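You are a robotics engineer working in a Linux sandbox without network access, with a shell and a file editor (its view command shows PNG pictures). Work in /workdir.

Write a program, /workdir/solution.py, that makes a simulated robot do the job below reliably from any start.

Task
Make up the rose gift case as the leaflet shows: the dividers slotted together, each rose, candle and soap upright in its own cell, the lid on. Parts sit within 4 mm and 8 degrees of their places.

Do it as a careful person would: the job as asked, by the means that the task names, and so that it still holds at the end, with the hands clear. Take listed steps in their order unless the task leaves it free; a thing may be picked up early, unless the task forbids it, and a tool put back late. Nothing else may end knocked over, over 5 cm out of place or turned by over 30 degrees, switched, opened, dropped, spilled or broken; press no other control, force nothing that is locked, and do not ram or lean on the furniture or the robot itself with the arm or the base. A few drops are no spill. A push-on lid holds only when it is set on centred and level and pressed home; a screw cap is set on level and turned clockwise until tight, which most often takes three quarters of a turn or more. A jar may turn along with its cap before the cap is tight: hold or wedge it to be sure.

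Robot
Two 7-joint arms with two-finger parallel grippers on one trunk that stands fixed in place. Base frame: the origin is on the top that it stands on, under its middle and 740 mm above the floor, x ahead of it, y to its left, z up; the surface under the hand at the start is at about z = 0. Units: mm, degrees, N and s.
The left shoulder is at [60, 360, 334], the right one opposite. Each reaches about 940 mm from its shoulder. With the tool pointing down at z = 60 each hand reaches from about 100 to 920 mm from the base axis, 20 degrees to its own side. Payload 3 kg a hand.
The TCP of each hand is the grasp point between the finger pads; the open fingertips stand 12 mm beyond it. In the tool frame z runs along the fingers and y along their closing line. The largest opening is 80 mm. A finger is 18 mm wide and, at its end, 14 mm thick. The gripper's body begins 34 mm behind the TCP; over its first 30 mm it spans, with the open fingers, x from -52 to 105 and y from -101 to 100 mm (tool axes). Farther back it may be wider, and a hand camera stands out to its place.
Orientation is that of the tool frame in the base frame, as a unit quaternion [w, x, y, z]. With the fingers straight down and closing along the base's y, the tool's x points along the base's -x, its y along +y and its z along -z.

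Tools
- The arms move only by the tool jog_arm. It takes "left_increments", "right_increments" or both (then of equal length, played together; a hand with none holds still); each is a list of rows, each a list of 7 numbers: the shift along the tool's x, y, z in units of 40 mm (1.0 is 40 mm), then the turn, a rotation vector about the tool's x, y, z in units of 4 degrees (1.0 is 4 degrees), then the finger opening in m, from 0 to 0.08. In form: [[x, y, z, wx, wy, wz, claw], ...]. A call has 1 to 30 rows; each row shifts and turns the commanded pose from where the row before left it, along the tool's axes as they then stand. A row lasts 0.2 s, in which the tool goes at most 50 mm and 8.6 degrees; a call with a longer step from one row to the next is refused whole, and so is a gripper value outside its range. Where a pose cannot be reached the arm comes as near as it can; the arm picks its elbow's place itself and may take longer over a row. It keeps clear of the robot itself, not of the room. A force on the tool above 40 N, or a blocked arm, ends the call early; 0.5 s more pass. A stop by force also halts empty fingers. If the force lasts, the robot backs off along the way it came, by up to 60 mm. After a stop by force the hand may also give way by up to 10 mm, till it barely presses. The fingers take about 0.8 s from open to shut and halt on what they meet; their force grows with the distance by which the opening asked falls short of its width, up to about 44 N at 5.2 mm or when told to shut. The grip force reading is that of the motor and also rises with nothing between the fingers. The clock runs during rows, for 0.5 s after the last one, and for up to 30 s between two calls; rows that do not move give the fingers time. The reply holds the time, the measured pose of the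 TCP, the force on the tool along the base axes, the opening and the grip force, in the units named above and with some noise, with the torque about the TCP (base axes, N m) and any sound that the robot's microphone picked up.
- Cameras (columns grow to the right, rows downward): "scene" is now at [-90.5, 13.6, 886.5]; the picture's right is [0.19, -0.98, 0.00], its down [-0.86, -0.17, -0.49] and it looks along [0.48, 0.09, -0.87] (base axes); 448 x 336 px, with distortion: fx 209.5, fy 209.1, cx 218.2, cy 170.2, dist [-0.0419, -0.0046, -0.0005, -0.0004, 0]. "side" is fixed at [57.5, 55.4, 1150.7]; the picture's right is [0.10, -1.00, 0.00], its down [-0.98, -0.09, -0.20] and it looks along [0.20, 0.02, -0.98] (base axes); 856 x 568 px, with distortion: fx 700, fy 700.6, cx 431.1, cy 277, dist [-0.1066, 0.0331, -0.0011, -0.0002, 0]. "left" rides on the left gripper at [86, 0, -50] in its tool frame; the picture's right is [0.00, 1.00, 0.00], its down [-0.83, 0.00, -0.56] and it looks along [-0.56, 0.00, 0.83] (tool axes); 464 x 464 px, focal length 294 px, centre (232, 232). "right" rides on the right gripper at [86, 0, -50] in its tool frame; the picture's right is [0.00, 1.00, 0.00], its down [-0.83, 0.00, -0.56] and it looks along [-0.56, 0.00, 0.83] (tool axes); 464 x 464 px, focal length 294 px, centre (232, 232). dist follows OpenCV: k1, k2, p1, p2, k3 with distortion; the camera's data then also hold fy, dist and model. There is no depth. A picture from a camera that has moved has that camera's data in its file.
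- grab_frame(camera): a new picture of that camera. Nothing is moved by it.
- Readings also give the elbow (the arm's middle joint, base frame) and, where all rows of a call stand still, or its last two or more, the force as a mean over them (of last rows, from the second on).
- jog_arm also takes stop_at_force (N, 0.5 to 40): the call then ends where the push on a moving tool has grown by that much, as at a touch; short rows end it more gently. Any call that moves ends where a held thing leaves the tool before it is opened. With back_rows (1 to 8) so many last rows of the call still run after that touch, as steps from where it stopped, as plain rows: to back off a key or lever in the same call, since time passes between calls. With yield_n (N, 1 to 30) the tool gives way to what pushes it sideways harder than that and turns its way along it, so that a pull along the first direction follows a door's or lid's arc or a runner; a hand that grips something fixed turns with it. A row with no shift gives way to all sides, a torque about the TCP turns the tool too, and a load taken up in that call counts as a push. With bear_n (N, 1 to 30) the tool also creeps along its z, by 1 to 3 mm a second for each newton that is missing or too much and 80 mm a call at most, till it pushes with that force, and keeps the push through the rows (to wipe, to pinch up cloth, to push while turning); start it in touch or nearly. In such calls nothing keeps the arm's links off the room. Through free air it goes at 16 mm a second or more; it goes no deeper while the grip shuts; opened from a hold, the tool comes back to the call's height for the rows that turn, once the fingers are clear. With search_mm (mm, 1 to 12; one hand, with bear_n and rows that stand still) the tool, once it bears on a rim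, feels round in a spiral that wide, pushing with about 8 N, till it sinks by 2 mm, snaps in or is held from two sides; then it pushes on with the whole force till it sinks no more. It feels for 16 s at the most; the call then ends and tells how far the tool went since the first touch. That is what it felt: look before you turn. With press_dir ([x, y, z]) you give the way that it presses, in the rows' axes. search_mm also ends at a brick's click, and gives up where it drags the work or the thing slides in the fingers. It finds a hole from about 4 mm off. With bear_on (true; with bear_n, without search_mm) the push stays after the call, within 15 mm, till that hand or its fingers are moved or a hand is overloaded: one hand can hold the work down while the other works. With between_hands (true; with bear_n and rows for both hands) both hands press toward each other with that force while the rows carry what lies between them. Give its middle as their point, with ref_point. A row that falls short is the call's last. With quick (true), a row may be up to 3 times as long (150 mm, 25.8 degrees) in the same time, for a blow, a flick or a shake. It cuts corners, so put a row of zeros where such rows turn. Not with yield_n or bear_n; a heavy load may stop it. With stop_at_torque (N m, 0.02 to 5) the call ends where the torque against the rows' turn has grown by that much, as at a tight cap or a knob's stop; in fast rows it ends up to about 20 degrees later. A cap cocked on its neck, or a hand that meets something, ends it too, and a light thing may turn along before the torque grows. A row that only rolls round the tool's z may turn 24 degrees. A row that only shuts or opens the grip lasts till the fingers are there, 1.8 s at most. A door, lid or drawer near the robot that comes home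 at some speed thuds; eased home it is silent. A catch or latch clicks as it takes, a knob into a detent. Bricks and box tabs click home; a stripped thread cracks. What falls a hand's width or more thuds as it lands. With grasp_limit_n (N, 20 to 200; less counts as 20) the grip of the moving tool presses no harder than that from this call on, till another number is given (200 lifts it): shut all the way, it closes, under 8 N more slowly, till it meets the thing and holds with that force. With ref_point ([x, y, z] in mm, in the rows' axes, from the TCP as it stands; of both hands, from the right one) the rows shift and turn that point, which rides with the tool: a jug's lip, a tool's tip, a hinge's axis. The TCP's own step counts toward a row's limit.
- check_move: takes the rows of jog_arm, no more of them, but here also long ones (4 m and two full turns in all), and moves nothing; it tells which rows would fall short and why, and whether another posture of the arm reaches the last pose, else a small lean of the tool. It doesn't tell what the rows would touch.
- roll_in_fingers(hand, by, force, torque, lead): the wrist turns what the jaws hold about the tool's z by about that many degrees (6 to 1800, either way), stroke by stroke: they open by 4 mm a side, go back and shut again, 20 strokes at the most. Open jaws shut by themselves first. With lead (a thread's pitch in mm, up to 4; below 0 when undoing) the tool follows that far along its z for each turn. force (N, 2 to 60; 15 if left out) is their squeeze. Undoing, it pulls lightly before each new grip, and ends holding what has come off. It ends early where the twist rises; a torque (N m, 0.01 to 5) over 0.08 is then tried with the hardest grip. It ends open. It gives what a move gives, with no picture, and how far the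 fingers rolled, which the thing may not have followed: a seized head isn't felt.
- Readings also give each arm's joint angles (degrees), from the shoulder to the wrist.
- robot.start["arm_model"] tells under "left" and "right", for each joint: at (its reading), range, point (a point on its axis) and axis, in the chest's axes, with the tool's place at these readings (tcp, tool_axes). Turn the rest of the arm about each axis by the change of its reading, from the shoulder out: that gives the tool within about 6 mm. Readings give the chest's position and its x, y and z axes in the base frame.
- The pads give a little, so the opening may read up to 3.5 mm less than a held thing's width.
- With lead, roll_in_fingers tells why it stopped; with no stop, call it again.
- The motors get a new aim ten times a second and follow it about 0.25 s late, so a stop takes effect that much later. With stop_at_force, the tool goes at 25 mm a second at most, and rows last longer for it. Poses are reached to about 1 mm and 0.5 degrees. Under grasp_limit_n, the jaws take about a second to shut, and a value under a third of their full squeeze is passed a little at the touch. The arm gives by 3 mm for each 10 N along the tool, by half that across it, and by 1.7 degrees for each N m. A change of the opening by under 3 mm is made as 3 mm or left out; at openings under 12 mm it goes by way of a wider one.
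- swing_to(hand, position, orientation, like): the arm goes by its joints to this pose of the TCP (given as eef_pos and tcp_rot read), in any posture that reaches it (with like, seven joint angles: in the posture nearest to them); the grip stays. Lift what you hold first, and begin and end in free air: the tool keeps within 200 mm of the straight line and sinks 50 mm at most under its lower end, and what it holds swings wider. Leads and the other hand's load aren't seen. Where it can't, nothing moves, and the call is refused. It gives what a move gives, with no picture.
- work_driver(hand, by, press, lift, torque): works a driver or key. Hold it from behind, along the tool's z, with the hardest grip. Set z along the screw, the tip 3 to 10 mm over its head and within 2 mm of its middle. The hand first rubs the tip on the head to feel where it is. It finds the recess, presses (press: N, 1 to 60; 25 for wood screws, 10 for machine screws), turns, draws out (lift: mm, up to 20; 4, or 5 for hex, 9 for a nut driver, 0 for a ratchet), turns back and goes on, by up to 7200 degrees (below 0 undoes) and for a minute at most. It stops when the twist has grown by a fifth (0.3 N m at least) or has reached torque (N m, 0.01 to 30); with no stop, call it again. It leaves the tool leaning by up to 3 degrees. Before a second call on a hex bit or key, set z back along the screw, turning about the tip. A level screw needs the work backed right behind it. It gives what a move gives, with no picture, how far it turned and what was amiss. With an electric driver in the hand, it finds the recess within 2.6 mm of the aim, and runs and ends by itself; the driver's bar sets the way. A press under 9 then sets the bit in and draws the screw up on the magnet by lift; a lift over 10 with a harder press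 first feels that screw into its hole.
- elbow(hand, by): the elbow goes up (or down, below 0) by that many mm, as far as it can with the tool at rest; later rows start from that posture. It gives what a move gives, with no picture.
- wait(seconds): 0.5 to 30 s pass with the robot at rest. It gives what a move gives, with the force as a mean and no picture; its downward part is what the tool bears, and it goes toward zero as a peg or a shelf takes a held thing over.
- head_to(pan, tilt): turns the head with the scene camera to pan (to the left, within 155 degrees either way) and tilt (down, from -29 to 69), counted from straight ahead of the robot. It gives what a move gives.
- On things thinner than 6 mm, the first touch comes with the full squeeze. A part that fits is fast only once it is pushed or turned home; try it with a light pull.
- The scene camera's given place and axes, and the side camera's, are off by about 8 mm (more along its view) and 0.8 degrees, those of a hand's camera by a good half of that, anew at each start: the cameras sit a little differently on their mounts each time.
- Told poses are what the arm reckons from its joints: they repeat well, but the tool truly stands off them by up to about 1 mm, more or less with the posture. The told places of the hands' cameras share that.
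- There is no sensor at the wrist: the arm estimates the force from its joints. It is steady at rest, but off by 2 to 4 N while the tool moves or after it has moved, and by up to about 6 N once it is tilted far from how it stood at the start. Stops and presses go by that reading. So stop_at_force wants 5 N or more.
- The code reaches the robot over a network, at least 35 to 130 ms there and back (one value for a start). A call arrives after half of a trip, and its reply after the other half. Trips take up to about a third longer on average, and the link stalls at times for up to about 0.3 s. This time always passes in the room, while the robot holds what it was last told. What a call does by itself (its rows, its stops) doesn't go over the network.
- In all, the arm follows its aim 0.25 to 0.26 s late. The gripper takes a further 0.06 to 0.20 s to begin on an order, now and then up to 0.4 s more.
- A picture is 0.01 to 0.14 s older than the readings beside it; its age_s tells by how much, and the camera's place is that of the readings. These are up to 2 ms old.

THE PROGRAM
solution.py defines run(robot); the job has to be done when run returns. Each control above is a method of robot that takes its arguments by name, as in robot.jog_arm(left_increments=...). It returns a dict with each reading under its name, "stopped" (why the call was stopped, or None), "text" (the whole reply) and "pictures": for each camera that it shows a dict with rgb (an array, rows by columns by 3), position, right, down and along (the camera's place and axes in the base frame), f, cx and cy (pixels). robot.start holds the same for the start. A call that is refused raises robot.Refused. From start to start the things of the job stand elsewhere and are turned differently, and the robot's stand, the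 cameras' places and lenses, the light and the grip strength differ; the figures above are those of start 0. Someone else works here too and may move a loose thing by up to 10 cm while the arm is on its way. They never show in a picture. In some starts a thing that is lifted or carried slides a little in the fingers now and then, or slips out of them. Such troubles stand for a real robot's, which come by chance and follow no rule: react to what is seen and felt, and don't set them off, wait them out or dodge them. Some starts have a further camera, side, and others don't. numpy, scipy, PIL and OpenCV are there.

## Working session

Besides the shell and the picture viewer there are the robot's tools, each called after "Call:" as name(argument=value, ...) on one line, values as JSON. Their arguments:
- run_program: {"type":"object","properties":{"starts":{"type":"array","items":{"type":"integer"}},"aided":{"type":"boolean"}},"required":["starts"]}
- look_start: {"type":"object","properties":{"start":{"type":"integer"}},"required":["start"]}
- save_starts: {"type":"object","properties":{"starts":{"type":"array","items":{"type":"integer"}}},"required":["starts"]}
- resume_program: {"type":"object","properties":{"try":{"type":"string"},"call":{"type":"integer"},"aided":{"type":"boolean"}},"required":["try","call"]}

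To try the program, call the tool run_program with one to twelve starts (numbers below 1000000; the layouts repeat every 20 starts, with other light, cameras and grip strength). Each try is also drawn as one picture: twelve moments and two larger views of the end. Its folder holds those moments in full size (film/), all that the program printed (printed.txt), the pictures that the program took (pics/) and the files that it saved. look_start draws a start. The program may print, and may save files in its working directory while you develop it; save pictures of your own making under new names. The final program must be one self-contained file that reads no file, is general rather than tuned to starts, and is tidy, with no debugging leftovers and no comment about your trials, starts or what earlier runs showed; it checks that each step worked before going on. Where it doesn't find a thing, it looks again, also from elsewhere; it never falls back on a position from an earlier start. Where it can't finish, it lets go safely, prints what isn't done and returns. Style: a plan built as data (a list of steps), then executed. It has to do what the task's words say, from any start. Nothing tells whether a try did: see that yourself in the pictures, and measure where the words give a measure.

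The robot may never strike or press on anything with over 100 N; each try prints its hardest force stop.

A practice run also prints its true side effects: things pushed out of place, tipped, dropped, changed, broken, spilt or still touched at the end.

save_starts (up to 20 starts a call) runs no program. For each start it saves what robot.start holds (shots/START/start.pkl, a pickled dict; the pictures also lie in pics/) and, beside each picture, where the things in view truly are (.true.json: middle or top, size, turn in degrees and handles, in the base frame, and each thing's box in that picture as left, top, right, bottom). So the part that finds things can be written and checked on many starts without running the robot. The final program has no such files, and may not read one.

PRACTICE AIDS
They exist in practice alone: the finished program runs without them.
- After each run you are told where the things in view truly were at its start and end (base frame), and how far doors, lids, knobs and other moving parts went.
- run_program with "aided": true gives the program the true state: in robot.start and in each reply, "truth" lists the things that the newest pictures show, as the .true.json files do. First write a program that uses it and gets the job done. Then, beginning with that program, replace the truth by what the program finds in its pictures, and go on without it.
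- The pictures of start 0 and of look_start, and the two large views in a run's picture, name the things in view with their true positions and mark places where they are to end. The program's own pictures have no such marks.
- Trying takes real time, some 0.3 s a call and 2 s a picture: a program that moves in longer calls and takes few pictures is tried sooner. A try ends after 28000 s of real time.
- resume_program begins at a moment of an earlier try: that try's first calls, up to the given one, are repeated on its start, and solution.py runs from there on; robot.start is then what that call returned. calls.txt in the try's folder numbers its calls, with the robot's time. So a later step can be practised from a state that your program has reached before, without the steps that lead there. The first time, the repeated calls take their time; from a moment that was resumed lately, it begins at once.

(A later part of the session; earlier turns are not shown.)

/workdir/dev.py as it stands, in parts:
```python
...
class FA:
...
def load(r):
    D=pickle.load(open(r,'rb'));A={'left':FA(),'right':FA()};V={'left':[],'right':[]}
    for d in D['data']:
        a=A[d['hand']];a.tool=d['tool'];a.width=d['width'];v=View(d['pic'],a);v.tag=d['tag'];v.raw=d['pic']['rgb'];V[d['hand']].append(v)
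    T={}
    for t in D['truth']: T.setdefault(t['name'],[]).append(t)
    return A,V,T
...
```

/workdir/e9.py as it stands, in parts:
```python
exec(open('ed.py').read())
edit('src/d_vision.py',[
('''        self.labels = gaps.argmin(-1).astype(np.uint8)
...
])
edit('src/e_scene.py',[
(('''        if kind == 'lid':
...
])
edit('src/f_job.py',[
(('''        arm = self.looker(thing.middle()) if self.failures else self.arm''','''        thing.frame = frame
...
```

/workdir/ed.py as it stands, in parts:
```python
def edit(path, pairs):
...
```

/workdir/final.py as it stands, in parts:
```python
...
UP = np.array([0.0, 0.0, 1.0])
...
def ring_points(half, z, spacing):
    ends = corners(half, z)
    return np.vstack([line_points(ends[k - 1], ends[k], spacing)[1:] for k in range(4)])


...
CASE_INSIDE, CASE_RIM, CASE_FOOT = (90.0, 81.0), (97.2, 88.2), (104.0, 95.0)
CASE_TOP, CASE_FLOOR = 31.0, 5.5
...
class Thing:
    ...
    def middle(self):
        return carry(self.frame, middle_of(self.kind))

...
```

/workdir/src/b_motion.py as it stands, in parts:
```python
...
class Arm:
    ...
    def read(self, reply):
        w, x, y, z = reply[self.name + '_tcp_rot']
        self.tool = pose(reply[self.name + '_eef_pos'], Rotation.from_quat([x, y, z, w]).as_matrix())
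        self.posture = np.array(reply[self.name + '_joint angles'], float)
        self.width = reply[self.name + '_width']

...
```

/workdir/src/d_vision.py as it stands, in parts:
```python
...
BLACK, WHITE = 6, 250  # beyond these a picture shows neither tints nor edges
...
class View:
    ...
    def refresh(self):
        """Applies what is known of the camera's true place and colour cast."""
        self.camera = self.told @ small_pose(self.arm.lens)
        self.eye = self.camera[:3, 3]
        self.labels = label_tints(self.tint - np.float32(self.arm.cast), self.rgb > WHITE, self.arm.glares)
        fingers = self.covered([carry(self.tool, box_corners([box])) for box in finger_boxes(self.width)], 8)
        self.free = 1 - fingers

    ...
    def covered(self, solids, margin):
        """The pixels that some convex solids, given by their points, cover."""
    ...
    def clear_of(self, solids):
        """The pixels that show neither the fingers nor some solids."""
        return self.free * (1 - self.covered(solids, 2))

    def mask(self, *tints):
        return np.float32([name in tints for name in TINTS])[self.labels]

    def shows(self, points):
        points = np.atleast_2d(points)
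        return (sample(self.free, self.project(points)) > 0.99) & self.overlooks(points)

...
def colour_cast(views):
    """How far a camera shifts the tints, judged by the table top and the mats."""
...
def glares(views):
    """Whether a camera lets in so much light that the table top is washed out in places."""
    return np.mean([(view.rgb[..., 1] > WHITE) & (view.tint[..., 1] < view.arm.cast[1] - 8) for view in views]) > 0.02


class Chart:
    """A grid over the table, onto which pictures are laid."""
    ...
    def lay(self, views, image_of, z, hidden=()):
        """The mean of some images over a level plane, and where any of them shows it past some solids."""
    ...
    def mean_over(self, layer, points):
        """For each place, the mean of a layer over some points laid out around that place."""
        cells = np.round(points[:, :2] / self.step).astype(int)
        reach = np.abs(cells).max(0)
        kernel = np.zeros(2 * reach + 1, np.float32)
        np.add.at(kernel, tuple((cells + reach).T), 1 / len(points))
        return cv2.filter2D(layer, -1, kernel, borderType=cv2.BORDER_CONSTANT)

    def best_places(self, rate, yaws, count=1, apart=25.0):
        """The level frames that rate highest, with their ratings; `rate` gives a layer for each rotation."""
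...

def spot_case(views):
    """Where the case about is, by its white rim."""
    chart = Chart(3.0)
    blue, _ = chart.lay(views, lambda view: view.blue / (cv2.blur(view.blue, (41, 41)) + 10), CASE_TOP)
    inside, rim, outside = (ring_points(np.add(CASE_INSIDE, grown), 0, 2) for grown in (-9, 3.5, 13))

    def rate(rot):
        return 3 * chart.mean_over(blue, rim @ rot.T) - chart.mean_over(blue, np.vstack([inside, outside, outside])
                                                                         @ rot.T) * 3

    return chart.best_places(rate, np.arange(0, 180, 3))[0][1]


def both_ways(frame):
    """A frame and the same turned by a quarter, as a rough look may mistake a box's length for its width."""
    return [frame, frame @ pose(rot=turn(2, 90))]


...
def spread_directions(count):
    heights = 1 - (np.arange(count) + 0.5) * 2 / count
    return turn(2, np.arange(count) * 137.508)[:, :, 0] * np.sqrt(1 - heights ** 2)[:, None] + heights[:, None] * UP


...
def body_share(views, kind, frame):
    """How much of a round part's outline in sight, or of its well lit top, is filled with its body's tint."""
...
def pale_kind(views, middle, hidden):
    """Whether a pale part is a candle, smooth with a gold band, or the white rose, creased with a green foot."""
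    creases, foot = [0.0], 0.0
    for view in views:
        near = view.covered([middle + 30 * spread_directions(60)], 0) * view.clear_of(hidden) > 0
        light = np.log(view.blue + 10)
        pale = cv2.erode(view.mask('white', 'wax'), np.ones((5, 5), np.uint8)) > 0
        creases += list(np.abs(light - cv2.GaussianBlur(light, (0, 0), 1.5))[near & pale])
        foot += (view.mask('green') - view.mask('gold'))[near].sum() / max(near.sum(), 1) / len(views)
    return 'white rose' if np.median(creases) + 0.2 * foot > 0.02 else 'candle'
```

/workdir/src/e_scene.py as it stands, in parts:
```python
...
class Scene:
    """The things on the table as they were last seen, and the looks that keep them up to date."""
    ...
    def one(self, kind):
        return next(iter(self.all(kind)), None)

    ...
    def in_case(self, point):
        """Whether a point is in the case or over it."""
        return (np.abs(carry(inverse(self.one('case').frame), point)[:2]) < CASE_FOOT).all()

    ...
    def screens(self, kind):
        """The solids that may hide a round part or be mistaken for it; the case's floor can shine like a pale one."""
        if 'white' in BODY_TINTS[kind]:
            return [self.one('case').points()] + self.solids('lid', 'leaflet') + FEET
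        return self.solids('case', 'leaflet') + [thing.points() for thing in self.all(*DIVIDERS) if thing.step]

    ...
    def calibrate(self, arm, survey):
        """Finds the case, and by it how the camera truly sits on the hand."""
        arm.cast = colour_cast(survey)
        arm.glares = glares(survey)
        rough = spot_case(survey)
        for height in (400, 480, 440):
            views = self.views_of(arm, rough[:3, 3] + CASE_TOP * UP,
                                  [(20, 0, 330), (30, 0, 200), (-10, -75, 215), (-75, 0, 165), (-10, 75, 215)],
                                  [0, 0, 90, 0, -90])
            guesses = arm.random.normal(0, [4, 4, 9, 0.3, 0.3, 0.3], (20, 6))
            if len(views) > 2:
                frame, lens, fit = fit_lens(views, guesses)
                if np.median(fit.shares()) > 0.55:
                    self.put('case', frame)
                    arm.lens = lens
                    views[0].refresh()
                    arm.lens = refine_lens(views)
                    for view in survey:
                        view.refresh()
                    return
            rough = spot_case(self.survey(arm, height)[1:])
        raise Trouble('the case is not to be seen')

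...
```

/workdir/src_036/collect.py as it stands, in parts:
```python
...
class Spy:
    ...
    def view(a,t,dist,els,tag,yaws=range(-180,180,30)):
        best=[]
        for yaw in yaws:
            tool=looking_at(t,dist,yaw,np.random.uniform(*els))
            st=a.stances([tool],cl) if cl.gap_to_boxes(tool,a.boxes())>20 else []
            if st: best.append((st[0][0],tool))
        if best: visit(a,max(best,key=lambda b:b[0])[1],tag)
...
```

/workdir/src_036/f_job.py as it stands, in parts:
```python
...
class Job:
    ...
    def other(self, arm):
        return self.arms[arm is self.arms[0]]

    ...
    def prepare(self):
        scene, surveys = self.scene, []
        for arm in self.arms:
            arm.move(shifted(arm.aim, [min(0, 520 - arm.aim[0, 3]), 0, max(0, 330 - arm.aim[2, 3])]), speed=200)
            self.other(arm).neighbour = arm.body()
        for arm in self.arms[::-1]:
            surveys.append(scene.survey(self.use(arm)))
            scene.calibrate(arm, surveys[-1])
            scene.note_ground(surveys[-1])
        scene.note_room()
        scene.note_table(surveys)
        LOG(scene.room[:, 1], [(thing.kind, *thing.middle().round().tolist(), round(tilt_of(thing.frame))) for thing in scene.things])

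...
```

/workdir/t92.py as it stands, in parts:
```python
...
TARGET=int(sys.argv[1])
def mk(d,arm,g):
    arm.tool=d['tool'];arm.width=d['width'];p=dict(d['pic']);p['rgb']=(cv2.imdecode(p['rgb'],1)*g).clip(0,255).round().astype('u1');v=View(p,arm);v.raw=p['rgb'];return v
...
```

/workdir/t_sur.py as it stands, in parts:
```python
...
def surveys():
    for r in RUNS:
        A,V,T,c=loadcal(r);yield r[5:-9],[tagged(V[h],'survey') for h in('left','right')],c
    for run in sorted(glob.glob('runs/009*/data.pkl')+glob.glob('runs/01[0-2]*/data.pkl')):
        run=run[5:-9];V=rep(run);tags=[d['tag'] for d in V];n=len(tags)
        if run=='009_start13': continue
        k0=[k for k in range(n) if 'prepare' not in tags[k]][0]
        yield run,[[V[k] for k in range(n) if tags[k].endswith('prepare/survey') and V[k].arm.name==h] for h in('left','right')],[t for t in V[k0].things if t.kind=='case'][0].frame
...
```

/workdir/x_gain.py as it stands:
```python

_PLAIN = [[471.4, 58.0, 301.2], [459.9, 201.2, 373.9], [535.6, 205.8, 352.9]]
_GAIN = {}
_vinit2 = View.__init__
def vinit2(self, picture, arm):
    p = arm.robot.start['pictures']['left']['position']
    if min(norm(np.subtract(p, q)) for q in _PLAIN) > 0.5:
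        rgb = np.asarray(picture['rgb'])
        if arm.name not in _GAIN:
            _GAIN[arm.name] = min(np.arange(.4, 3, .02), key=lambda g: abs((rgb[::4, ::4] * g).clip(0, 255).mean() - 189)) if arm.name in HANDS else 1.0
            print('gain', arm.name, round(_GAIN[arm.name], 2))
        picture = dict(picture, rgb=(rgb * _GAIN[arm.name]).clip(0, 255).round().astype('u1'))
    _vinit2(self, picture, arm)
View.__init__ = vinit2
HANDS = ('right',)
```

View /workdir/v/a.png

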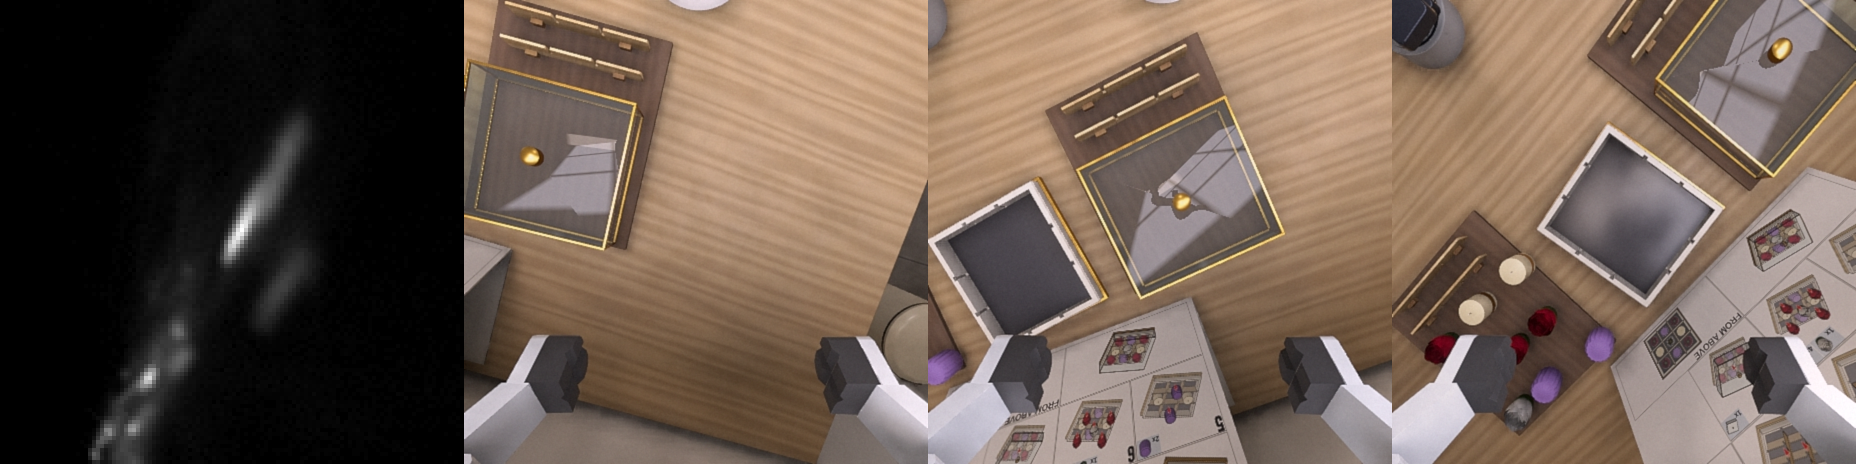

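```bash
cd /workdir && cat > e.py <<'E'
exec(open('ed.py').read())
edit('src/d_vision.py',[
(("def spot_case(views):","def both_ways(frame):"),'''def spot_case(views):
    """Where the case about is, by its bright rim; where the table glares, also by its want of colour."""
    chart = Chart(3.0)
    blue, _ = chart.lay(views, lambda view: view.blue / (cv2.blur(view.blue, (41, 41)) + 10), CASE_TOP)
    gray, _ = chart.lay(views, lambda view: view.mask('white', 'slate') * view.arm.glares, CASE_TOP)
    inside, rim, outside = (ring_points(np.add(CASE_INSIDE, grown), 0, 2) for grown in (-9, 3.5, 13))

    def rate(rot):
        def contrast(layer, more, less):
            return chart.mean_over(layer, np.vstack(more) @ rot.T) - chart.mean_over(layer, np.vstack(less) @ rot.T)

        return 3 * contrast(blue, [rim], [inside, outside, outside]) + 2 * contrast(gray, [inside, rim], [outside])

    return chart.best_places(rate, np.arange(0, 180, 3))[0][1]


'''),
])
edit('src/e_scene.py',[("""        rough = spot_case(survey)
        for height in (400, 480, 440):""","""        for view in survey:
            view.refresh()
        rough = self.one('case').frame if self.one('case') else spot_case(survey)
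        for height in (400, 480, 440):""")])
edit('src/f_job.py',[("""        for arm in self.arms[::-1]:
            surveys.append""","""        for arm in (self.other(self.arm), self.arm):
            surveys.append""")])
E
python3 e.py; OMP_NUM_THREADS=1 python3 t92.py 197 24 v; OMP_NUM_THREADS=1 python3 t92.py 0 24 v | awk '$0 !~ /miss \[\] ghost \[\]/ || /start67/'
```

```text
< truncated: earlier output is in /tmp/bash_jobs.1000/8e697cddd0e0/stdout >
.6 -5. ] case 9 1 mat 75 miss [] ghost [('candle', 289, 573)]
033_start60 right cast [ 1.2 -1.7] case 3 1 mat 1025 miss [] ghost [('candle', 372, 239)]
033_start62 left  cast [ 2.3 -4.3] case 2 2 mat 52 miss [] ghost [('candle', 373, 463)]
033_start62 right cast [ 1.5 -2.3] case 2 2 mat 431 miss [] ghost []
033_start63 left  cast [ 2.1 -4. ] case 5 2 mat 4 miss [] ghost [('candle', 299, 399), ('candle', 353, 410)]
033_start63 right cast [ 1.8 -2.9] case 5 2 mat 147 miss [] ghost []
033_start65 left  cast [ 3.  -4.8] case 4 1 mat 35 miss [] ghost [('candle', 379, 382), ('candle', 170, 285)]
033_start65 right cast [ 1.8 -3.5] case 1 1 mat 296 miss [] ghost []
033_start66 left  cast [ 1.4 -3.3] case 1 3 mat 27 miss ['lid'] ghost []
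033_start66 right cast [ 1.  -1.4] case 2 2 mat 1055 miss [] ghost [('candle', 284, 171)]
033_start67 left  cast [7.6 5.3] case 6 3 mat 7519 miss [] ghost []
033_start67 right cast [ 1.4 -2.2] case 6 3 mat 7949 miss [] ghost []
033_start68 left  cast [ 2.1 -4.5] case 12 3 mat 112 miss [] ghost []
033_start68 right cast [ 1.2 -1.9] case 5 1 mat 614 miss [] ghost []
033_start71 left  cast [ 2.  -3.6] case 3 2 mat 8 miss [] ghost []
033_start71 right cast [ 1.2 -1.7] case 7 2 mat 470 miss [] ghost []
033_start72 left  cast [ 2.3 -4.4] case 6 2 mat 66 miss [] ghost []
033_start72 right cast [ 1.6 -2.2] case 7 2 mat 487 miss [] ghost []
033_start73 left  cast [ 2.1 -3.7] case 3 0 mat 45 miss [] ghost []
033_start73 right cast [ 0.9 -1.1] case 4 0 mat 516 miss [] ghost []
033_start78 left  cast [ 3.5 -5.8] case 2 1 mat 74 miss [] ghost [('candle', 415, 583)]
033_start78 right cast [ 0.9 -1.4] case 7 1 mat 434 miss [] ghost [('candle', 432, 213)]
033_start79 left  cast [ 2.4 -4.2] case 3 2 mat 56 miss [] ghost []
033_start79 right cast [ 1.3 -2. ] case 5 2 mat 175 miss ['white rose'] ghost [('candle', 551, -337), ('candle', 253, 255), ('candle', 339, 234)]
030_start52 left  cast [ 1.9 -3.5] case 8 1 mat 6 miss [] ghost []
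030_start52 right cast [ 1.3 -1.9] case 293 1 mat 276 miss [] ghost []
030_start53 left  cast [ 2.1 -3.6] case 6 2 mat 5 miss [] ghost []
030_start53 right cast [ 0.9 -1.3] case 3 1 mat 508 miss [] ghost []
030_start54 left  cast [ 1.6 -3.4] case 8 2 mat 26 miss [] ghost [('candle', 381, 577)]
030_start54 right cast [ 1.  -1.6] case 2 1 mat 197 miss [] ghost [('candle', 287, 221)]
030_start55 left  cast [ 1.8 -3.2] case 7 0 mat 8 miss [] ghost []
030_start55 right cast [ 1.8 -2.7] case 7 0 mat 158 miss [] ghost [('candle', 129, 34)]
030_start56 left  cast [ 2.7 -4.6] case 3 1 mat 23 miss [] ghost [('candle', 286, 464)]
030_start56 right cast [ 1.  -1.9] case 3 3 mat 160 miss ['white rose'] ghost [('candle', 514, -385), ('candle', 405, 163)]
030_start57 left  cast [ 2.4 -4.5] case 6 3 mat 19 miss [] ghost []
030_start57 right cast [ 1.1 -1.7] case 279 1 mat 424 miss ['white rose'] ghost [('candle', 470, -385)]
030_start58 left  cast [ 2.3 -4.5] case 2 2 mat 72 miss [] ghost []
030_start58 right cast [ 1.  -1.6] case 6 2 mat 789 miss [] ghost []
030_start59 left  cast [ 2.1 -3.8] case 5 3 mat 17 miss [] ghost []
030_start59 right cast [ 1.  -1.3] case 6 2 mat 173 miss ['white rose'] ghost [('candle', 556, -338), ('candle', 265, 239), ('candle', 335, 231)]
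030_start61 left  cast [ 2.9 -5.6] case 6 2 mat 20 miss [] ghost [('candle', 414, 565)]
030_start61 right cast [ 1.  -1.3] case 2 2 mat 467 miss [] ghost [('candle', 289, 214)]
030_start64 left  cast [ 2.4 -3.8] case 11 2 mat 18 miss [] ghost []
030_start64 right cast [ 1.2 -1.5] case 8 1 mat 106 miss [] ghost []
030_start69 left  cast [ 1.8 -2.8] case 1 1 mat 2 miss [] ghost []
030_start69 right cast [ 0.9 -1.3] case 1 1 mat 207 miss ['white rose'] ghost [('candle', 505, -421)]
030_start70 left  cast [ 2.8 -5.4] case 4 2 mat 6 miss [] ghost [('candle', 283, 545)]
030_start70 right cast [ 1.2 -1.8] case 2 2 mat 285 miss [] ghost []
case rough bad, case close bad, missed, ghosts, leaflet missed, mat cells [    2     0     6    27     0 25644]
Still running in the background as job /tmp/bash_jobs.1000/8e697cddd0e0 (pid 15114).
```

```bash
cd /workdir && cat > t97.py <<'E'
# pale_kind features with gain
exec(open('t92.py').read().split('def job')[0])
def feats(views, middle, hidden):
    creases, c2, foot,gr,go = [0.0],[0.0], 0.0,0,0
    for view in views:
        near = view.covered([middle + 30 * spread_directions(60)], 0) * view.clear_of(hidden) > 0
        light = np.log(view.blue + 10)
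        pale = cv2.erode(view.mask('white', 'wax'), np.ones((5, 5), np.uint8)) > 0
        d=np.abs(light - cv2.GaussianBlur(light, (0, 0), 1.5))
        creases += list(d[near & pale])
        c2 += list(d[near & pale & (view.blue<WHITE-5)])
        gr += view.mask('green')[near].sum() / max(near.sum(), 1) / len(views)
        go += view.mask('gold')[near].sum() / max(near.sum(), 1) / len(views)
    return np.median(creases),np.median(c2),gr,go,len(c2)/len(creases)
def job(a):
    run,hand=a
    P=pickle.load(open(f'runs/{run}/data.pkl','rb'));D=P['data'];out=[]
    ds=[d for d in D if d['hand']==hand];sv=[cv2.imdecode(d['pic']['rgb'],1)[::4,::4] for d in ds[:8]]
    g=min(np.arange(.4,3,.02),key=lambda g:abs(np.mean([(s*g).clip(0,255).mean() for s in sv])-TARGET)) if TARGET else 1
    arm=FA();survey=[mk(d,arm,g) for d in ds[:8] if 'survey' in d['tag']];arm.cast=colour_cast(survey);arm.glares=glares(survey);arm.lens=ds[-1]['lens']
    for v in survey: v.refresh()
    groups=[(survey,[Thing(*t[:2]) for t in P['states'][0]['things']])]
    la=[d for d in ds if 'look_around' in d['tag']]
    for k in range(0,len(la)-1,2):
        T=[Thing(*t[:2]) for t in la[k]['things']]
        groups.append(([mk(d,arm,g) for d in la[k:k+2]],T))
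    for n,(views,T) in enumerate(groups):
        sc=Scene();sc.things=T
        for t in T:
            if t.kind in('candle','white rose') and not sc.in_case(t.middle()):
                vs=[v for v in views if v.shows(t.middle())[0]]
                if vs and body_share(vs,t.kind,t.frame)>.3: out.append((t.kind=='white rose',n>0,*feats(views,t.middle()+4*UP,sc.screens(t.kind))))
    return out
runs=[r[5:] for r in sorted(glob.glob('runs/033_*'))+sorted(glob.glob('runs/030_*'))][:int(sys.argv[2])]
with Pool(2) as p:
    R=np.array(sum(p.map(job,[(r,h) for r in runs for h in('left','right')]),[]))
np.save(f'v/pale{TARGET}.npy',R)
E
sleep 100; cat /tmp/bash_jobs.1000/8e697cddd0e0/stdout | tail -5; export OMP_NUM_THREADS=1; time python3 t97.py 197 24; python3 t97.py 0 24
```

```text
030_start70 left  cast [ 2.8 -5.4] case 4 2 mat 6 miss [] ghost [('candle', 283, 545)]
030_start70 right cast [ 1.2 -1.8] case 2 2 mat 285 miss [] ghost []
case rough bad, case close bad, missed, ghosts, leaflet missed, mat cells [    2     0     6    27     0 25644]
033_start67 right cast [ 0.1 -0. ] case 6 3 mat 7521 miss [] ghost []
case rough bad, case close bad, missed, ghosts, leaflet missed, mat cells [   0    0    0    0    0 7958]
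real	1m9.349s
user	2m13.695s
sys	0m2.442s
```

```bash
cd /workdir && ls -la v/pale*.npy && python3 - <<'E'
import numpy as np
np.set_printoptions(linewidth=200,suppress=True,precision=4)
for T in (0,197):
    R=np.load(f'v/pale{T}.npy')
    for close in (0,1):
        S=R[R[:,1]==close];rose=S[:,0]>0
        print('gain',T,'close',close,'n',rose.sum(),(~rose).sum())
        for name,f in (('old',S[:,2]+.2*(S[:,4]-S[:,5])),('new',S[:,3]+.2*(S[:,4]-S[:,5])),('green',S[:,4]),('gold',S[:,5]),('c2',S[:,3])):
            print('  ',name,'rose',np.percentile(f[rose],[0,5,25,50]),'candle',np.percentile(f[~rose],[50,75,95,100]),'err',(f[rose]<=.02).sum(),(f[~rose]>.02).sum())
E
```

```text
-rw-r--r-- 1 agent agent 26952 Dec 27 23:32 v/pale0.npy
-rw-r--r-- 1 agent agent 26952 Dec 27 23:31 v/pale197.npy
gain 0 close 0 n 41 82
   old rose [0.0173 0.0206 0.0293 0.0326] candle [0.0012 0.0034 0.0053 0.0085] err 1 0
   new rose [0.0173 0.0206 0.0293 0.0326] candle [0.0012 0.0037 0.0064 0.0245] err 1 1
   green rose [0.     0.     0.0055 0.0139] candle [0.     0.     0.     0.0009] err 25 0
   gold rose [0.     0.     0.0002 0.0023] candle [0.018  0.027  0.0966 0.1324] err 40 34
   c2 rose [0.0108 0.0115 0.016  0.0307] candle [0.0048 0.0056 0.0085 0.0245] err 13 1
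gain 0 close 1 n 162 194
   old rose [0.0052 0.0285 0.0361 0.0422] candle [0.0011 0.0026 0.0042 0.0395] err 2 1
   new rose [0.0052 0.0285 0.0363 0.0427] candle [0.0013 0.0028 0.0046 0.0395] err 2 4
   green rose [0.     0.     0.0042 0.0122] candle [0. 0. 0. 0.] err 101 0
   gold rose [0.     0.     0.0002 0.004 ] candle [0.0095 0.0267 0.0928 0.2835] err 147 66
   c2 rose [0.0052 0.0084 0.0252 0.04  ] candle [0.0032 0.0041 0.0061 0.0491] err 38 4
gain 197 close 0 n 41 82
   old rose [0.0103 0.0126 0.0186 0.0365] candle [-0.0032 -0.0005  0.0002  0.0032] err 11 0
   new rose [0.0152 0.0307 0.0359 0.0458] candle [0.0183 0.0328 0.0547 0.153 ] err 1 38
   green rose [0.     0.     0.0065 0.0137] candle [0.     0.     0.     0.0015] err 23 0
   gold rose [0.     0.     0.     0.0014] candle [0.0177 0.0268 0.0878 0.1154] err 40 32
   c2 rose [0.     0.0271 0.0327 0.0438] candle [0.0231 0.0373 0.0622 0.1547] err 1 44
gain 197 close 1 n 162 194
   old rose [0.0054 0.0207 0.0344 0.0448] candle [-0.0017  0.      0.0014  0.0574] err 7 1
   new rose [0.0054 0.032  0.0424 0.0529] candle [0.0223 0.0421 0.0788 0.1416] err 2 103
   green rose [0.     0.     0.005  0.0145] candle [0.     0.     0.     0.0065] err 97 0
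   gold rose [0.     0.     0.0002 0.0031] candle [0.0086 0.0236 0.0808 0.2567] err 156 57
   c2 rose [0.0054 0.0272 0.0382 0.046 ] candle [0.0253 0.0435 0.081  0.1417] err 2 110
```

```bash
cd /workdir && cat > e.py <<'E'
exec(open('ed.py').read())
edit('src/d_vision.py',[
("""    return 'white rose' if np.median(creases) + 0.2 * foot > 0.02 else 'candle'""",
"""    return 'white rose' if np.median(creases) + 0.2 * foot > (0.008 if views[0].arm.glares else 0.02) else 'candle'"""),
])
E
python3 e.py; grep -n "pale_kind\|\.arm\b" src/d2_fallen.py src/d_vision.py src/e_scene.py | cut -c1-160; sh build.sh x_gain.py; python3 lint.py; cp -r src src_038
```

```text
src/d_vision.py:52:        self.arm, self.tool, self.width = arm, arm.tool, arm.width
src/d_vision.py:63:        self.camera = self.told @ small_pose(self.arm.lens)
src/d_vision.py:65:        self.labels = label_tints(self.tint - np.float32(self.arm.cast), self.rgb > WHITE, self.arm.glares)
src/d_vision.py:119:    return np.mean([(view.rgb[..., 1] > WHITE) & (view.tint[..., 1] < view.arm.cast[1] - 8) for view in views]) > 0.02
src/d_vision.py:255:    gray, _ = chart.lay(views, lambda view: view.mask('white', 'slate') * view.arm.glares, CASE_TOP)
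src/d_vision.py:339:    return np.r_[lens[:3, 3], rotation_vector(lens[:3, :3])] if fit.shares()[0] > 0.8 else view.arm.lens
src/d_vision.py:616:def pale_kind(views, middle, hidden):
src/d_vision.py:625:    return 'white rose' if np.median(creases) + 0.2 * foot > (0.008 if views[0].arm.glares else 0.02) else 'candle'
src/e_scene.py:317:                kind = pale_kind(views, middle, hidden) if tint == 'white rose' else tint
once: ['__str__']
attrs never read: {'gray'}
unused in lid_holds {'thing'}
unused in ways {'arm'}
2559 lines
```

Call:
run_program(starts=[93,72,89,90,67,57])

```text
start 93: the program ran to its end; ended at 1500 s after 1128 calls; force stops 0; side effects: none; picture: runs/038_start93/film.png
truly, at the start (base frame, mm): gift case middle [234.0, 5.0, 16.0], turned 104.0 degrees; long divider middle [165.0, 296.0, 21.0], turned -89.0 degrees; short divider middle [174.0, -301.0, 21.0], turned -86.0 degrees; long divider middle [205.0, 297.0, 21.0], turned -89.0 degrees; short divider middle [214.0, -299.0, 21.0], turned -86.0 degrees; votive candle middle [269.0, -217.0, 28.0], turned -86.0 degrees; votive candle middle [260.0, -297.0, 28.0], turned -60.0 degrees; rose bloom middle [280.0, -372.0, 29.0], turned -86.0 degrees; rose bloom middle [329.0, -134.0, 18.0], turned -174.0 degrees; rose bloom middle [339.0, -271.0, 29.0], turned 52.0 degrees; rose bloom middle [355.0, -440.0, 18.0], turned 1.0 degrees; round soap middle [414.0, -206.0, 27.0], turned -86.0 degrees; round soap middle [464.0, -283.0, 24.0], turned -91.0 degrees; rose bloom middle [346.0, -348.0, 29.0], turned -128.0 degrees; clear case lid middle [375.0, 386.0, 47.0], turned 53.0 degrees; gift case leaflet middle [589.0, 10.0, 133.0], turned -91.0 degrees
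truly, at the end (base frame, mm): gift case middle [233.0, 4.0, 16.0], turned 104.0 degrees; long divider middle [260.0, 11.0, 18.0], turned -76.0 degrees; short divider middle [241.0, -25.0, 18.0], turned -166.0 degrees; long divider middle [207.0, -3.0, 18.0], turned 104.0 degrees; short divider middle [226.0, 34.0, 18.0], turned -166.0 degrees; votive candle middle [248.0, -54.0, 25.0], turned -129.0 degrees; votive candle middle [221.0, 65.0, 25.0], turned 137.0 degrees; rose bloom middle [271.0, 78.0, 26.0], turned -149.0 degrees; rose bloom middle [197.0, -67.0, 26.0], turned -57.0 degrees; rose bloom middle [166.0, 51.0, 26.0], turned -6.0 degrees; rose bloom middle [301.0, -42.0, 26.0], turned 6.0 degrees; round soap middle [182.0, -9.0, 24.0], turned 140.0 degrees; round soap middle [287.0, 19.0, 24.0], turned -44.0 degrees; rose bloom middle [234.0, 4.0, 26.0], turned -130.0 degrees; clear case lid middle [234.0, 5.0, 52.0], turned 104.0 degrees
soap at (0, 1): the case does not stay in sight
white rose at (0, 0): the white rose is not where it was
lid: the left arm fell short by 49 mm and 0 degrees
The gift case is made up.

start 72: the program ran to its end; ended at 974 s after 738 calls; force stops 0; side effects: none; picture: runs/038_start72/film.png
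truly, at the start (base frame, mm): gift case middle [356.0, -48.0, 16.0], turned -2.0 degrees; long divider middle [206.0, 247.0, 21.0], turned -77.0 degrees; short divider middle [230.0, -330.0, 21.0], turned -90.0 degrees; long divider middle [245.0, 256.0, 21.0], turned -77.0 degrees; short divider middle [270.0, -330.0, 21.0], turned -90.0 degrees; votive candle middle [330.0, -252.0, 28.0], turned -90.0 degrees; votive candle middle [330.0, -330.0, 28.0], turned -90.0 degrees; rose bloom middle [337.0, -394.0, 29.0], turned 93.0 degrees; rose bloom middle [403.0, -252.0, 29.0], turned -90.0 degrees; rose bloom middle [403.0, -330.0, 29.0], turned -90.0 degrees; rose bloom middle [403.0, -408.0, 29.0], turned -90.0 degrees; round soap middle [491.0, -212.0, 27.0], turned -160.0 degrees; round soap middle [499.0, -358.0, 27.0], turned -65.0 degrees; rose bloom middle [482.0, -432.0, 29.0], turned 93.0 degrees; clear case lid middle [373.0, 360.0, 48.0], turned 102.0 degrees; gift case leaflet middle [638.0, -34.0, 133.0], turned -89.0 degrees
truly, at the end (base frame, mm): gift case middle [356.0, -47.0, 16.0], turned -2.0 degrees; long divider middle [357.0, -19.0, 18.0], turned 178.0 degrees; short divider middle [386.0, -48.0, 18.0], turned -92.0 degrees; long divider middle [355.0, -74.0, 18.0], turned 178.0 degrees; short divider middle [325.0, -46.0, 18.0], turned -92.0 degrees; votive candle middle [416.0, -50.0, 25.0], turned -74.0 degrees; votive candle middle [296.0, -45.0, 25.0], turned -155.0 degrees; rose bloom middle [415.0, -105.0, 26.0], turned -175.0 degrees; rose bloom middle [294.0, -101.0, 26.0], turned -165.0 degrees; rose bloom middle [298.0, 10.0, 26.0], turned -73.0 degrees; rose bloom middle [418.0, 4.0, 26.0], turned 40.0 degrees; round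 soap middle [357.0, 7.0, 24.0], turned -150.0 degrees; round soap middle [354.0, -102.0, 24.0], turned 37.0 degrees; rose bloom middle [356.0, -48.0, 26.0], turned -152.0 degrees; clear case lid middle [356.0, -48.0, 52.0], turned -2.0 degrees
gain left 1.0
gain right 1.82
The gift case is made up.

start 89: the program ran to its end; ended at 1114 s after 884 calls; force stops 0; side effects: none; picture: runs/038_start89/film.png
truly, at the start (base frame, mm): gift case middle [312.0, 38.0, 16.0], turned 82.0 degrees; long divider middle [184.0, 298.0, 21.0], turned -88.0 degrees; short divider middle [180.0, -280.0, 21.0], turned -90.0 degrees; long divider middle [224.0, 299.0, 21.0], turned -88.0 degrees; short divider middle [220.0, -280.0, 21.0], turned -90.0 degrees; votive candle middle [231.0, -145.0, 24.0], turned -150.0 degrees; votive candle middle [260.0, -261.0, 28.0], turned -95.0 degrees; rose bloom middle [282.0, -391.0, 29.0], turned 11.0 degrees; rose bloom middle [347.0, -218.0, 29.0], turned 151.0 degrees; rose bloom middle [342.0, -325.0, 29.0], turned -149.0 degrees; rose bloom middle [397.0, -398.0, 29.0], turned -113.0 degrees; round soap middle [438.0, -144.0, 23.0], turned 134.0 degrees; round soap middle [449.0, -300.0, 27.0], turned 2.0 degrees; rose bloom middle [499.0, -418.0, 18.0], turned -113.0 degrees; clear case lid middle [386.0, 393.0, 46.0], turned -5.0 degrees; gift case leaflet middle [586.0, -4.0, 133.0], turned -90.0 degrees
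truly, at the end (base frame, mm): gift case middle [312.0, 38.0, 16.0], turned 82.0 degrees; long divider middle [339.0, 34.0, 18.0], turned -98.0 degrees; short divider middle [307.0, 8.0, 18.0], turned 172.0 degrees; long divider middle [284.0, 41.0, 18.0], turned -98.0 degrees; short divider middle [316.0, 68.0, 18.0], turned 172.0 degrees; votive candle middle [302.0, -24.0, 25.0], turned -115.0 degrees; votive candle middle [319.0, 97.0, 25.0], turned -115.0 degrees; rose bloom middle [374.0, 92.0, 26.0], turned 105.0 degrees; rose bloom middle [358.0, -30.0, 26.0], turned 70.0 degrees; rose bloom middle [266.0, 105.0, 26.0], turned 35.0 degrees; rose bloom middle [250.0, -16.0, 26.0], turned 101.0 degrees; round soap middle [365.0, 30.0, 24.0], turned 132.0 degrees; round soap middle [258.0, 44.0, 24.0], turned 42.0 degrees; rose bloom middle [313.0, 36.0, 26.0], turned -50.0 degrees; clear case lid middle [311.0, 37.0, 52.0], turned -98.0 degrees
gain left 1.0
gain right 1.66
soap at (0, 1): the soap is not where it was
soap at (0, 1): the soap is not where it was
soap at (0, 1): the soap is not where it was
The gift case is made up.

start 90: the program ran to its end; ended at 1436 s after 1107 calls; force stops 0; side effects: none; picture: runs/038_start90/film.png
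truly, at the start (base frame, mm): gift case middle [317.0, 53.0, 16.0], turned 90.0 degrees; long divider middle [233.0, 319.0, 21.0], turned -90.0 degrees; short divider middle [219.0, -229.0, 21.0], turned -89.0 degrees; long divider middle [273.0, 319.0, 21.0], turned -90.0 degrees; short divider middle [259.0, -229.0, 21.0], turned -89.0 degrees; votive candle middle [293.0, -71.0, 19.0], turned 179.0 degrees; votive candle middle [280.0, -362.0, 25.0], turned 10.0 degrees; rose bloom middle [313.0, -286.0, 29.0], turned 13.0 degrees; rose bloom middle [391.0, -149.0, 29.0], turned -89.0 degrees; rose bloom middle [392.0, -227.0, 29.0], turned -89.0 degrees; rose bloom middle [479.0, -315.0, 29.0], turned 87.0 degrees; round soap middle [464.0, -111.0, 27.0], turned 177.0 degrees; round soap middle [465.0, -206.0, 27.0], turned -125.0 degrees; rose bloom middle [309.0, -215.0, 29.0], turned 100.0 degrees; clear case lid middle [413.0, 318.0, 48.0], turned -90.0 degrees; gift case leaflet middle [640.0, 76.0, 133.0], turned -91.0 degrees
truly, at the end (base frame, mm): gift case middle [317.0, 53.0, 16.0], turned 90.0 degrees; long divider middle [345.0, 53.0, 18.0], turned -90.0 degrees; short divider middle [317.0, 23.0, 18.0], turned 0.0 degrees; long divider middle [289.0, 53.0, 18.0], turned -90.0 degrees; short divider middle [317.0, 83.0, 18.0], turned 180.0 degrees; votive candle middle [316.0, -8.0, 25.0], turned 97.0 degrees; votive candle middle [317.0, 114.0, 25.0], turned -83.0 degrees; rose bloom middle [372.0, -8.0, 26.0], turned 39.0 degrees; rose bloom middle [371.0, 114.0, 26.0], turned 33.0 degrees; rose bloom middle [261.0, -7.0, 26.0], turned -77.0 degrees; rose bloom middle [263.0, 115.0, 26.0], turned 173.0 degrees; round soap middle [261.0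, 54.0, 24.0], turned -166.0 degrees; round soap middle [372.0, 53.0, 24.0], turned -78.0 degrees; rose bloom middle [316.0, 54.0, 26.0], turned 112.0 degrees; clear case lid middle [318.0, 53.0, 52.0], turned -90.0 degrees
gain left 1.0
gain right 1.9
candle at (-1, 0): the left arm stopped in row 11 (left hand): the arm was blocked (forearm on something outside); the commanded pose is now the measured one
red rose at (1, 1): the case does not stay in sight
red rose at (1, 1): the case does not stay in sight
red rose at (1, 1): the case does not stay in sight
red rose at (1, 1): the case does not stay in sight
The gift case is made up.

start 67: the program ran to its end; ended at 1341 s after 1020 calls; force stops 0; side effects: none; picture: runs/038_start67/film.png
truly, at the start (base frame, mm): gift case middle [389.0, -7.0, 16.0], turned 6.0 degrees; long divider middle [207.0, 243.0, 21.0], turned -87.0 degrees; short divider middle [223.0, -278.0, 21.0], turned -91.0 degrees; long divider middle [247.0, 245.0, 21.0], turned -87.0 degrees; short divider middle [263.0, -279.0, 21.0], turned -91.0 degrees; votive candle middle [317.0, -170.0, 28.0], turned 113.0 degrees; votive candle middle [311.0, -259.0, 28.0], turned -115.0 degrees; rose bloom middle [310.0, -346.0, 29.0], turned 145.0 degrees; rose bloom middle [398.0, -204.0, 29.0], turned -91.0 degrees; rose bloom middle [394.0, -268.0, 29.0], turned 23.0 degrees; rose bloom middle [383.0, -399.0, 29.0], turned 2.0 degrees; round soap middle [484.0, -177.0, 27.0], turned 142.0 degrees; round soap middle [469.0, -284.0, 27.0], turned -91.0 degrees; rose bloom middle [466.0, -346.0, 29.0], turned -29.0 degrees; clear case lid middle [387.0, 253.0, 48.0], turned -87.0 degrees; gift case leaflet middle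 [624.0, 5.0, 133.0], turned -90.0 degrees
truly, at the end (base frame, mm): gift case middle [389.0, -11.0, 16.0], turned 7.0 degrees; long divider middle [386.0, 16.0, 18.0], turned -174.0 degrees; short divider middle [359.0, -15.0, 18.0], turned 97.0 degrees; long divider middle [392.0, -39.0, 18.0], turned -173.0 degrees; short divider middle [419.0, -8.0, 18.0], turned -83.0 degrees; votive candle middle [327.0, -19.0, 25.0], turned 168.0 degrees; votive candle middle [449.0, -4.0, 25.0], turned -90.0 degrees; rose bloom middle [323.0, 36.0, 26.0], turned 171.0 degrees; rose bloom middle [443.0, 51.0, 26.0], turned -66.0 degrees; rose bloom middle [454.0, -58.0, 26.0], turned 48.0 degrees; rose bloom middle [334.0, -73.0, 26.0], turned -54.0 degrees; round soap middle [383.0, 44.0, 24.0], turned 176.0 degrees; round soap middle [396.0, -66.0, 24.0], turned 2.0 degrees; rose bloom middle [389.0, -11.0, 26.0], turned 79.0 degrees; clear case lid middle [389.0, -11.0, 52.0], turned -174.0 degrees
gain left 1.0
gain right 2.28
red rose at (-1, 1): the fingers did not shut on the red rose
lid: the lid is off its place
lid: the lid is off its place
The gift case is made up.

start 57: the program ran to its end; ended at 984 s after 738 calls; force stops 0; side effects: none; picture: runs/038_start57/film.png
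truly, at the start (base frame, mm): gift case middle [376.0, 53.0, 16.0], turned -83.0 degrees; long divider middle [214.0, 305.0, 21.0], turned -74.0 degrees; short divider middle [230.0, -230.0, 21.0], turned -90.0 degrees; long divider middle [252.0, 316.0, 21.0], turned -74.0 degrees; short divider middle [270.0, -230.0, 21.0], turned -90.0 degrees; votive candle middle [419.0, -94.0, 24.0], turned 6.0 degrees; votive candle middle [330.0, -230.0, 28.0], turned -90.0 degrees; rose bloom middle [341.0, -332.0, 29.0], turned -37.0 degrees; rose bloom middle [403.0, -152.0, 29.0], turned -90.0 degrees; rose bloom middle [403.0, -230.0, 29.0], turned -90.0 degrees; rose bloom middle [488.0, -294.0, 29.0], turned -179.0 degrees; round soap middle [492.0, -141.0, 27.0], turned 120.0 degrees; round soap middle [497.0, -221.0, 27.0], turned -118.0 degrees; rose bloom middle [470.0, -383.0, 18.0], turned -1.0 degrees; clear case lid middle [387.0, 354.0, 48.0], turned -74.0 degrees; gift case leaflet middle [633.0, 45.0, 133.0], turned -90.0 degrees
truly, at the end (base frame, mm): gift case middle [376.0, 53.0, 16.0], turned -83.0 degrees; long divider middle [403.0, 57.0, 18.0], turned -83.0 degrees; short divider middle [379.0, 23.0, 18.0], turned -173.0 degrees; long divider middle [348.0, 50.0, 18.0], turned -83.0 degrees; short divider middle [372.0, 84.0, 18.0], turned 7.0 degrees; votive candle middle [384.0, -10.0, 25.0], turned 70.0 degrees; votive candle middle [368.0, 115.0, 25.0], turned -71.0 degrees; rose bloom middle [438.0, 0.0, 26.0], turned -2.0 degrees; rose bloom middle [422.0, 119.0, 26.0], turned -65.0 degrees; rose bloom middle [328.0, -12.0, 26.0], turned -71.0 degrees; rose bloom middle [313.0, 106.0, 26.0], turned -139.0 degrees; round soap middle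 [321.0, 46.0, 24.0], turned 146.0 degrees; round soap middle [431.0, 61.0, 24.0], turned -94.0 degrees; rose bloom middle [376.0, 52.0, 26.0], turned -77.0 degrees; clear case lid middle [376.0, 53.0, 52.0], turned -83.0 degrees
gain left 1.0
gain right 1.82
The gift case is made up.
```

```bash
cd /workdir && grep -n "blocked" -B14 -A4 runs/038_start90/log.txt | cut -c1-260; grep -n -i "blocked" runs/038_start90/calls.txt | cut -c1-300; grep -l "blocked" runs/0[23]*/printed.txt
```

```text
388-  ## 362 swing l 477.0 [291.7 -55.5 128.2] [ -2  16  58 153  -2   1 -35] 0 F [-1.4  0.3  0. ] w 53.0  
389-  ## 363 swing l 478.3 [292.5 -47.4  92.7] [ 16  19  39 153  -4  -3 -34] 0 F [-1.1 -0.3  0.6] w 53.0  
390-  pic 51 attempt/clear_up/set_aside/take
391-round (array([ 1.3, -1. ,  0.8]), np.float64(0.4978741150041614), np.float32(0.78274065))
392-  ## 368 jog_a l 480.6 [293.1 -48.5  90.6] [ 17  19  38 152  -4  -4 -34] 1 F [-0.5 -0.4 -0.6] w 53.0  
393-  ## 369 jog_a l 483.6 [293.7 -62.3  34.8] [ 32  29  24 147  -3 -10 -35] 12 F [ 0.2 -1.3  0.5] w 53.0  
394-  ## 370 jog_a l 485.7 [293.6 -62.2  34.6] [ 32  29  24 147  -3 -10 -35] 2 F [ 0.3 -1.4  0.5] w 35.6  
395-gripped 35.6
396-  ## 371 jog_a l 486.7 [293.6 -62.5  47.1] [ 30  27  26 148  -3  -9 -34] 2 F [-0.7 -2.   0.3] w 35.6  
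397-  ## 372 jog_a l 488.1 [293.3 -61.8  96.9] [ 19  19  38 150  -3  -2 -33] 4 F [-0.3  0.2 -0.4] w 35.6  
398-  ## 374 jog_a l 495.9 [ 382.3 -443.4   89.7] [  60   68   13   59 -109   25  -70] 27 F [-1.4 -0.3  2. ] w 35.9  
399-put down at [ 383.2 -443.2   29.6] 120.03
400-  pic 52 put down
401-  ## 377 jog_a l 498.9 [ 382.6 -443.3   46.2] [  61   75   12   52 -110   24  -68] 5 F [-0.9 -0.1  0.5] w 35.9  
402:  ## 378 jog_a l 501.6 [ 386.5 -448.1   39.3] [  62   78   12   48 -111   24  -68] 20 F [-0.4 -0.1  0.6] w 35.9 stopped in row 11 (left hand): the arm was blocked (forearm on something outside); the commanded pose is now the measured one 
403:TROUBLE the left arm stopped in row 11 (left hand): the arm was blocked (forearm on something outside); the commanded pose is now the measured one 
404-  ## 379 jog_a l 503.7 [ 387.1 -449.2  108. ] [  61   67   12   58 -107   24  -70] 7 F [-1.   0.4  2. ] w 35.9  
405-===== candle at (-1, 0)
406-  state 6 call 379 
407-  ## 381 jog_a l 505.9 [ 358.1 -444.2   88.9] [  63   66   11   62 -109   26  -67] 3 F [-1.7  0.2  0.2] w 35.6  
runs/036_start94/printed.txt
runs/038_start90/printed.txt
```

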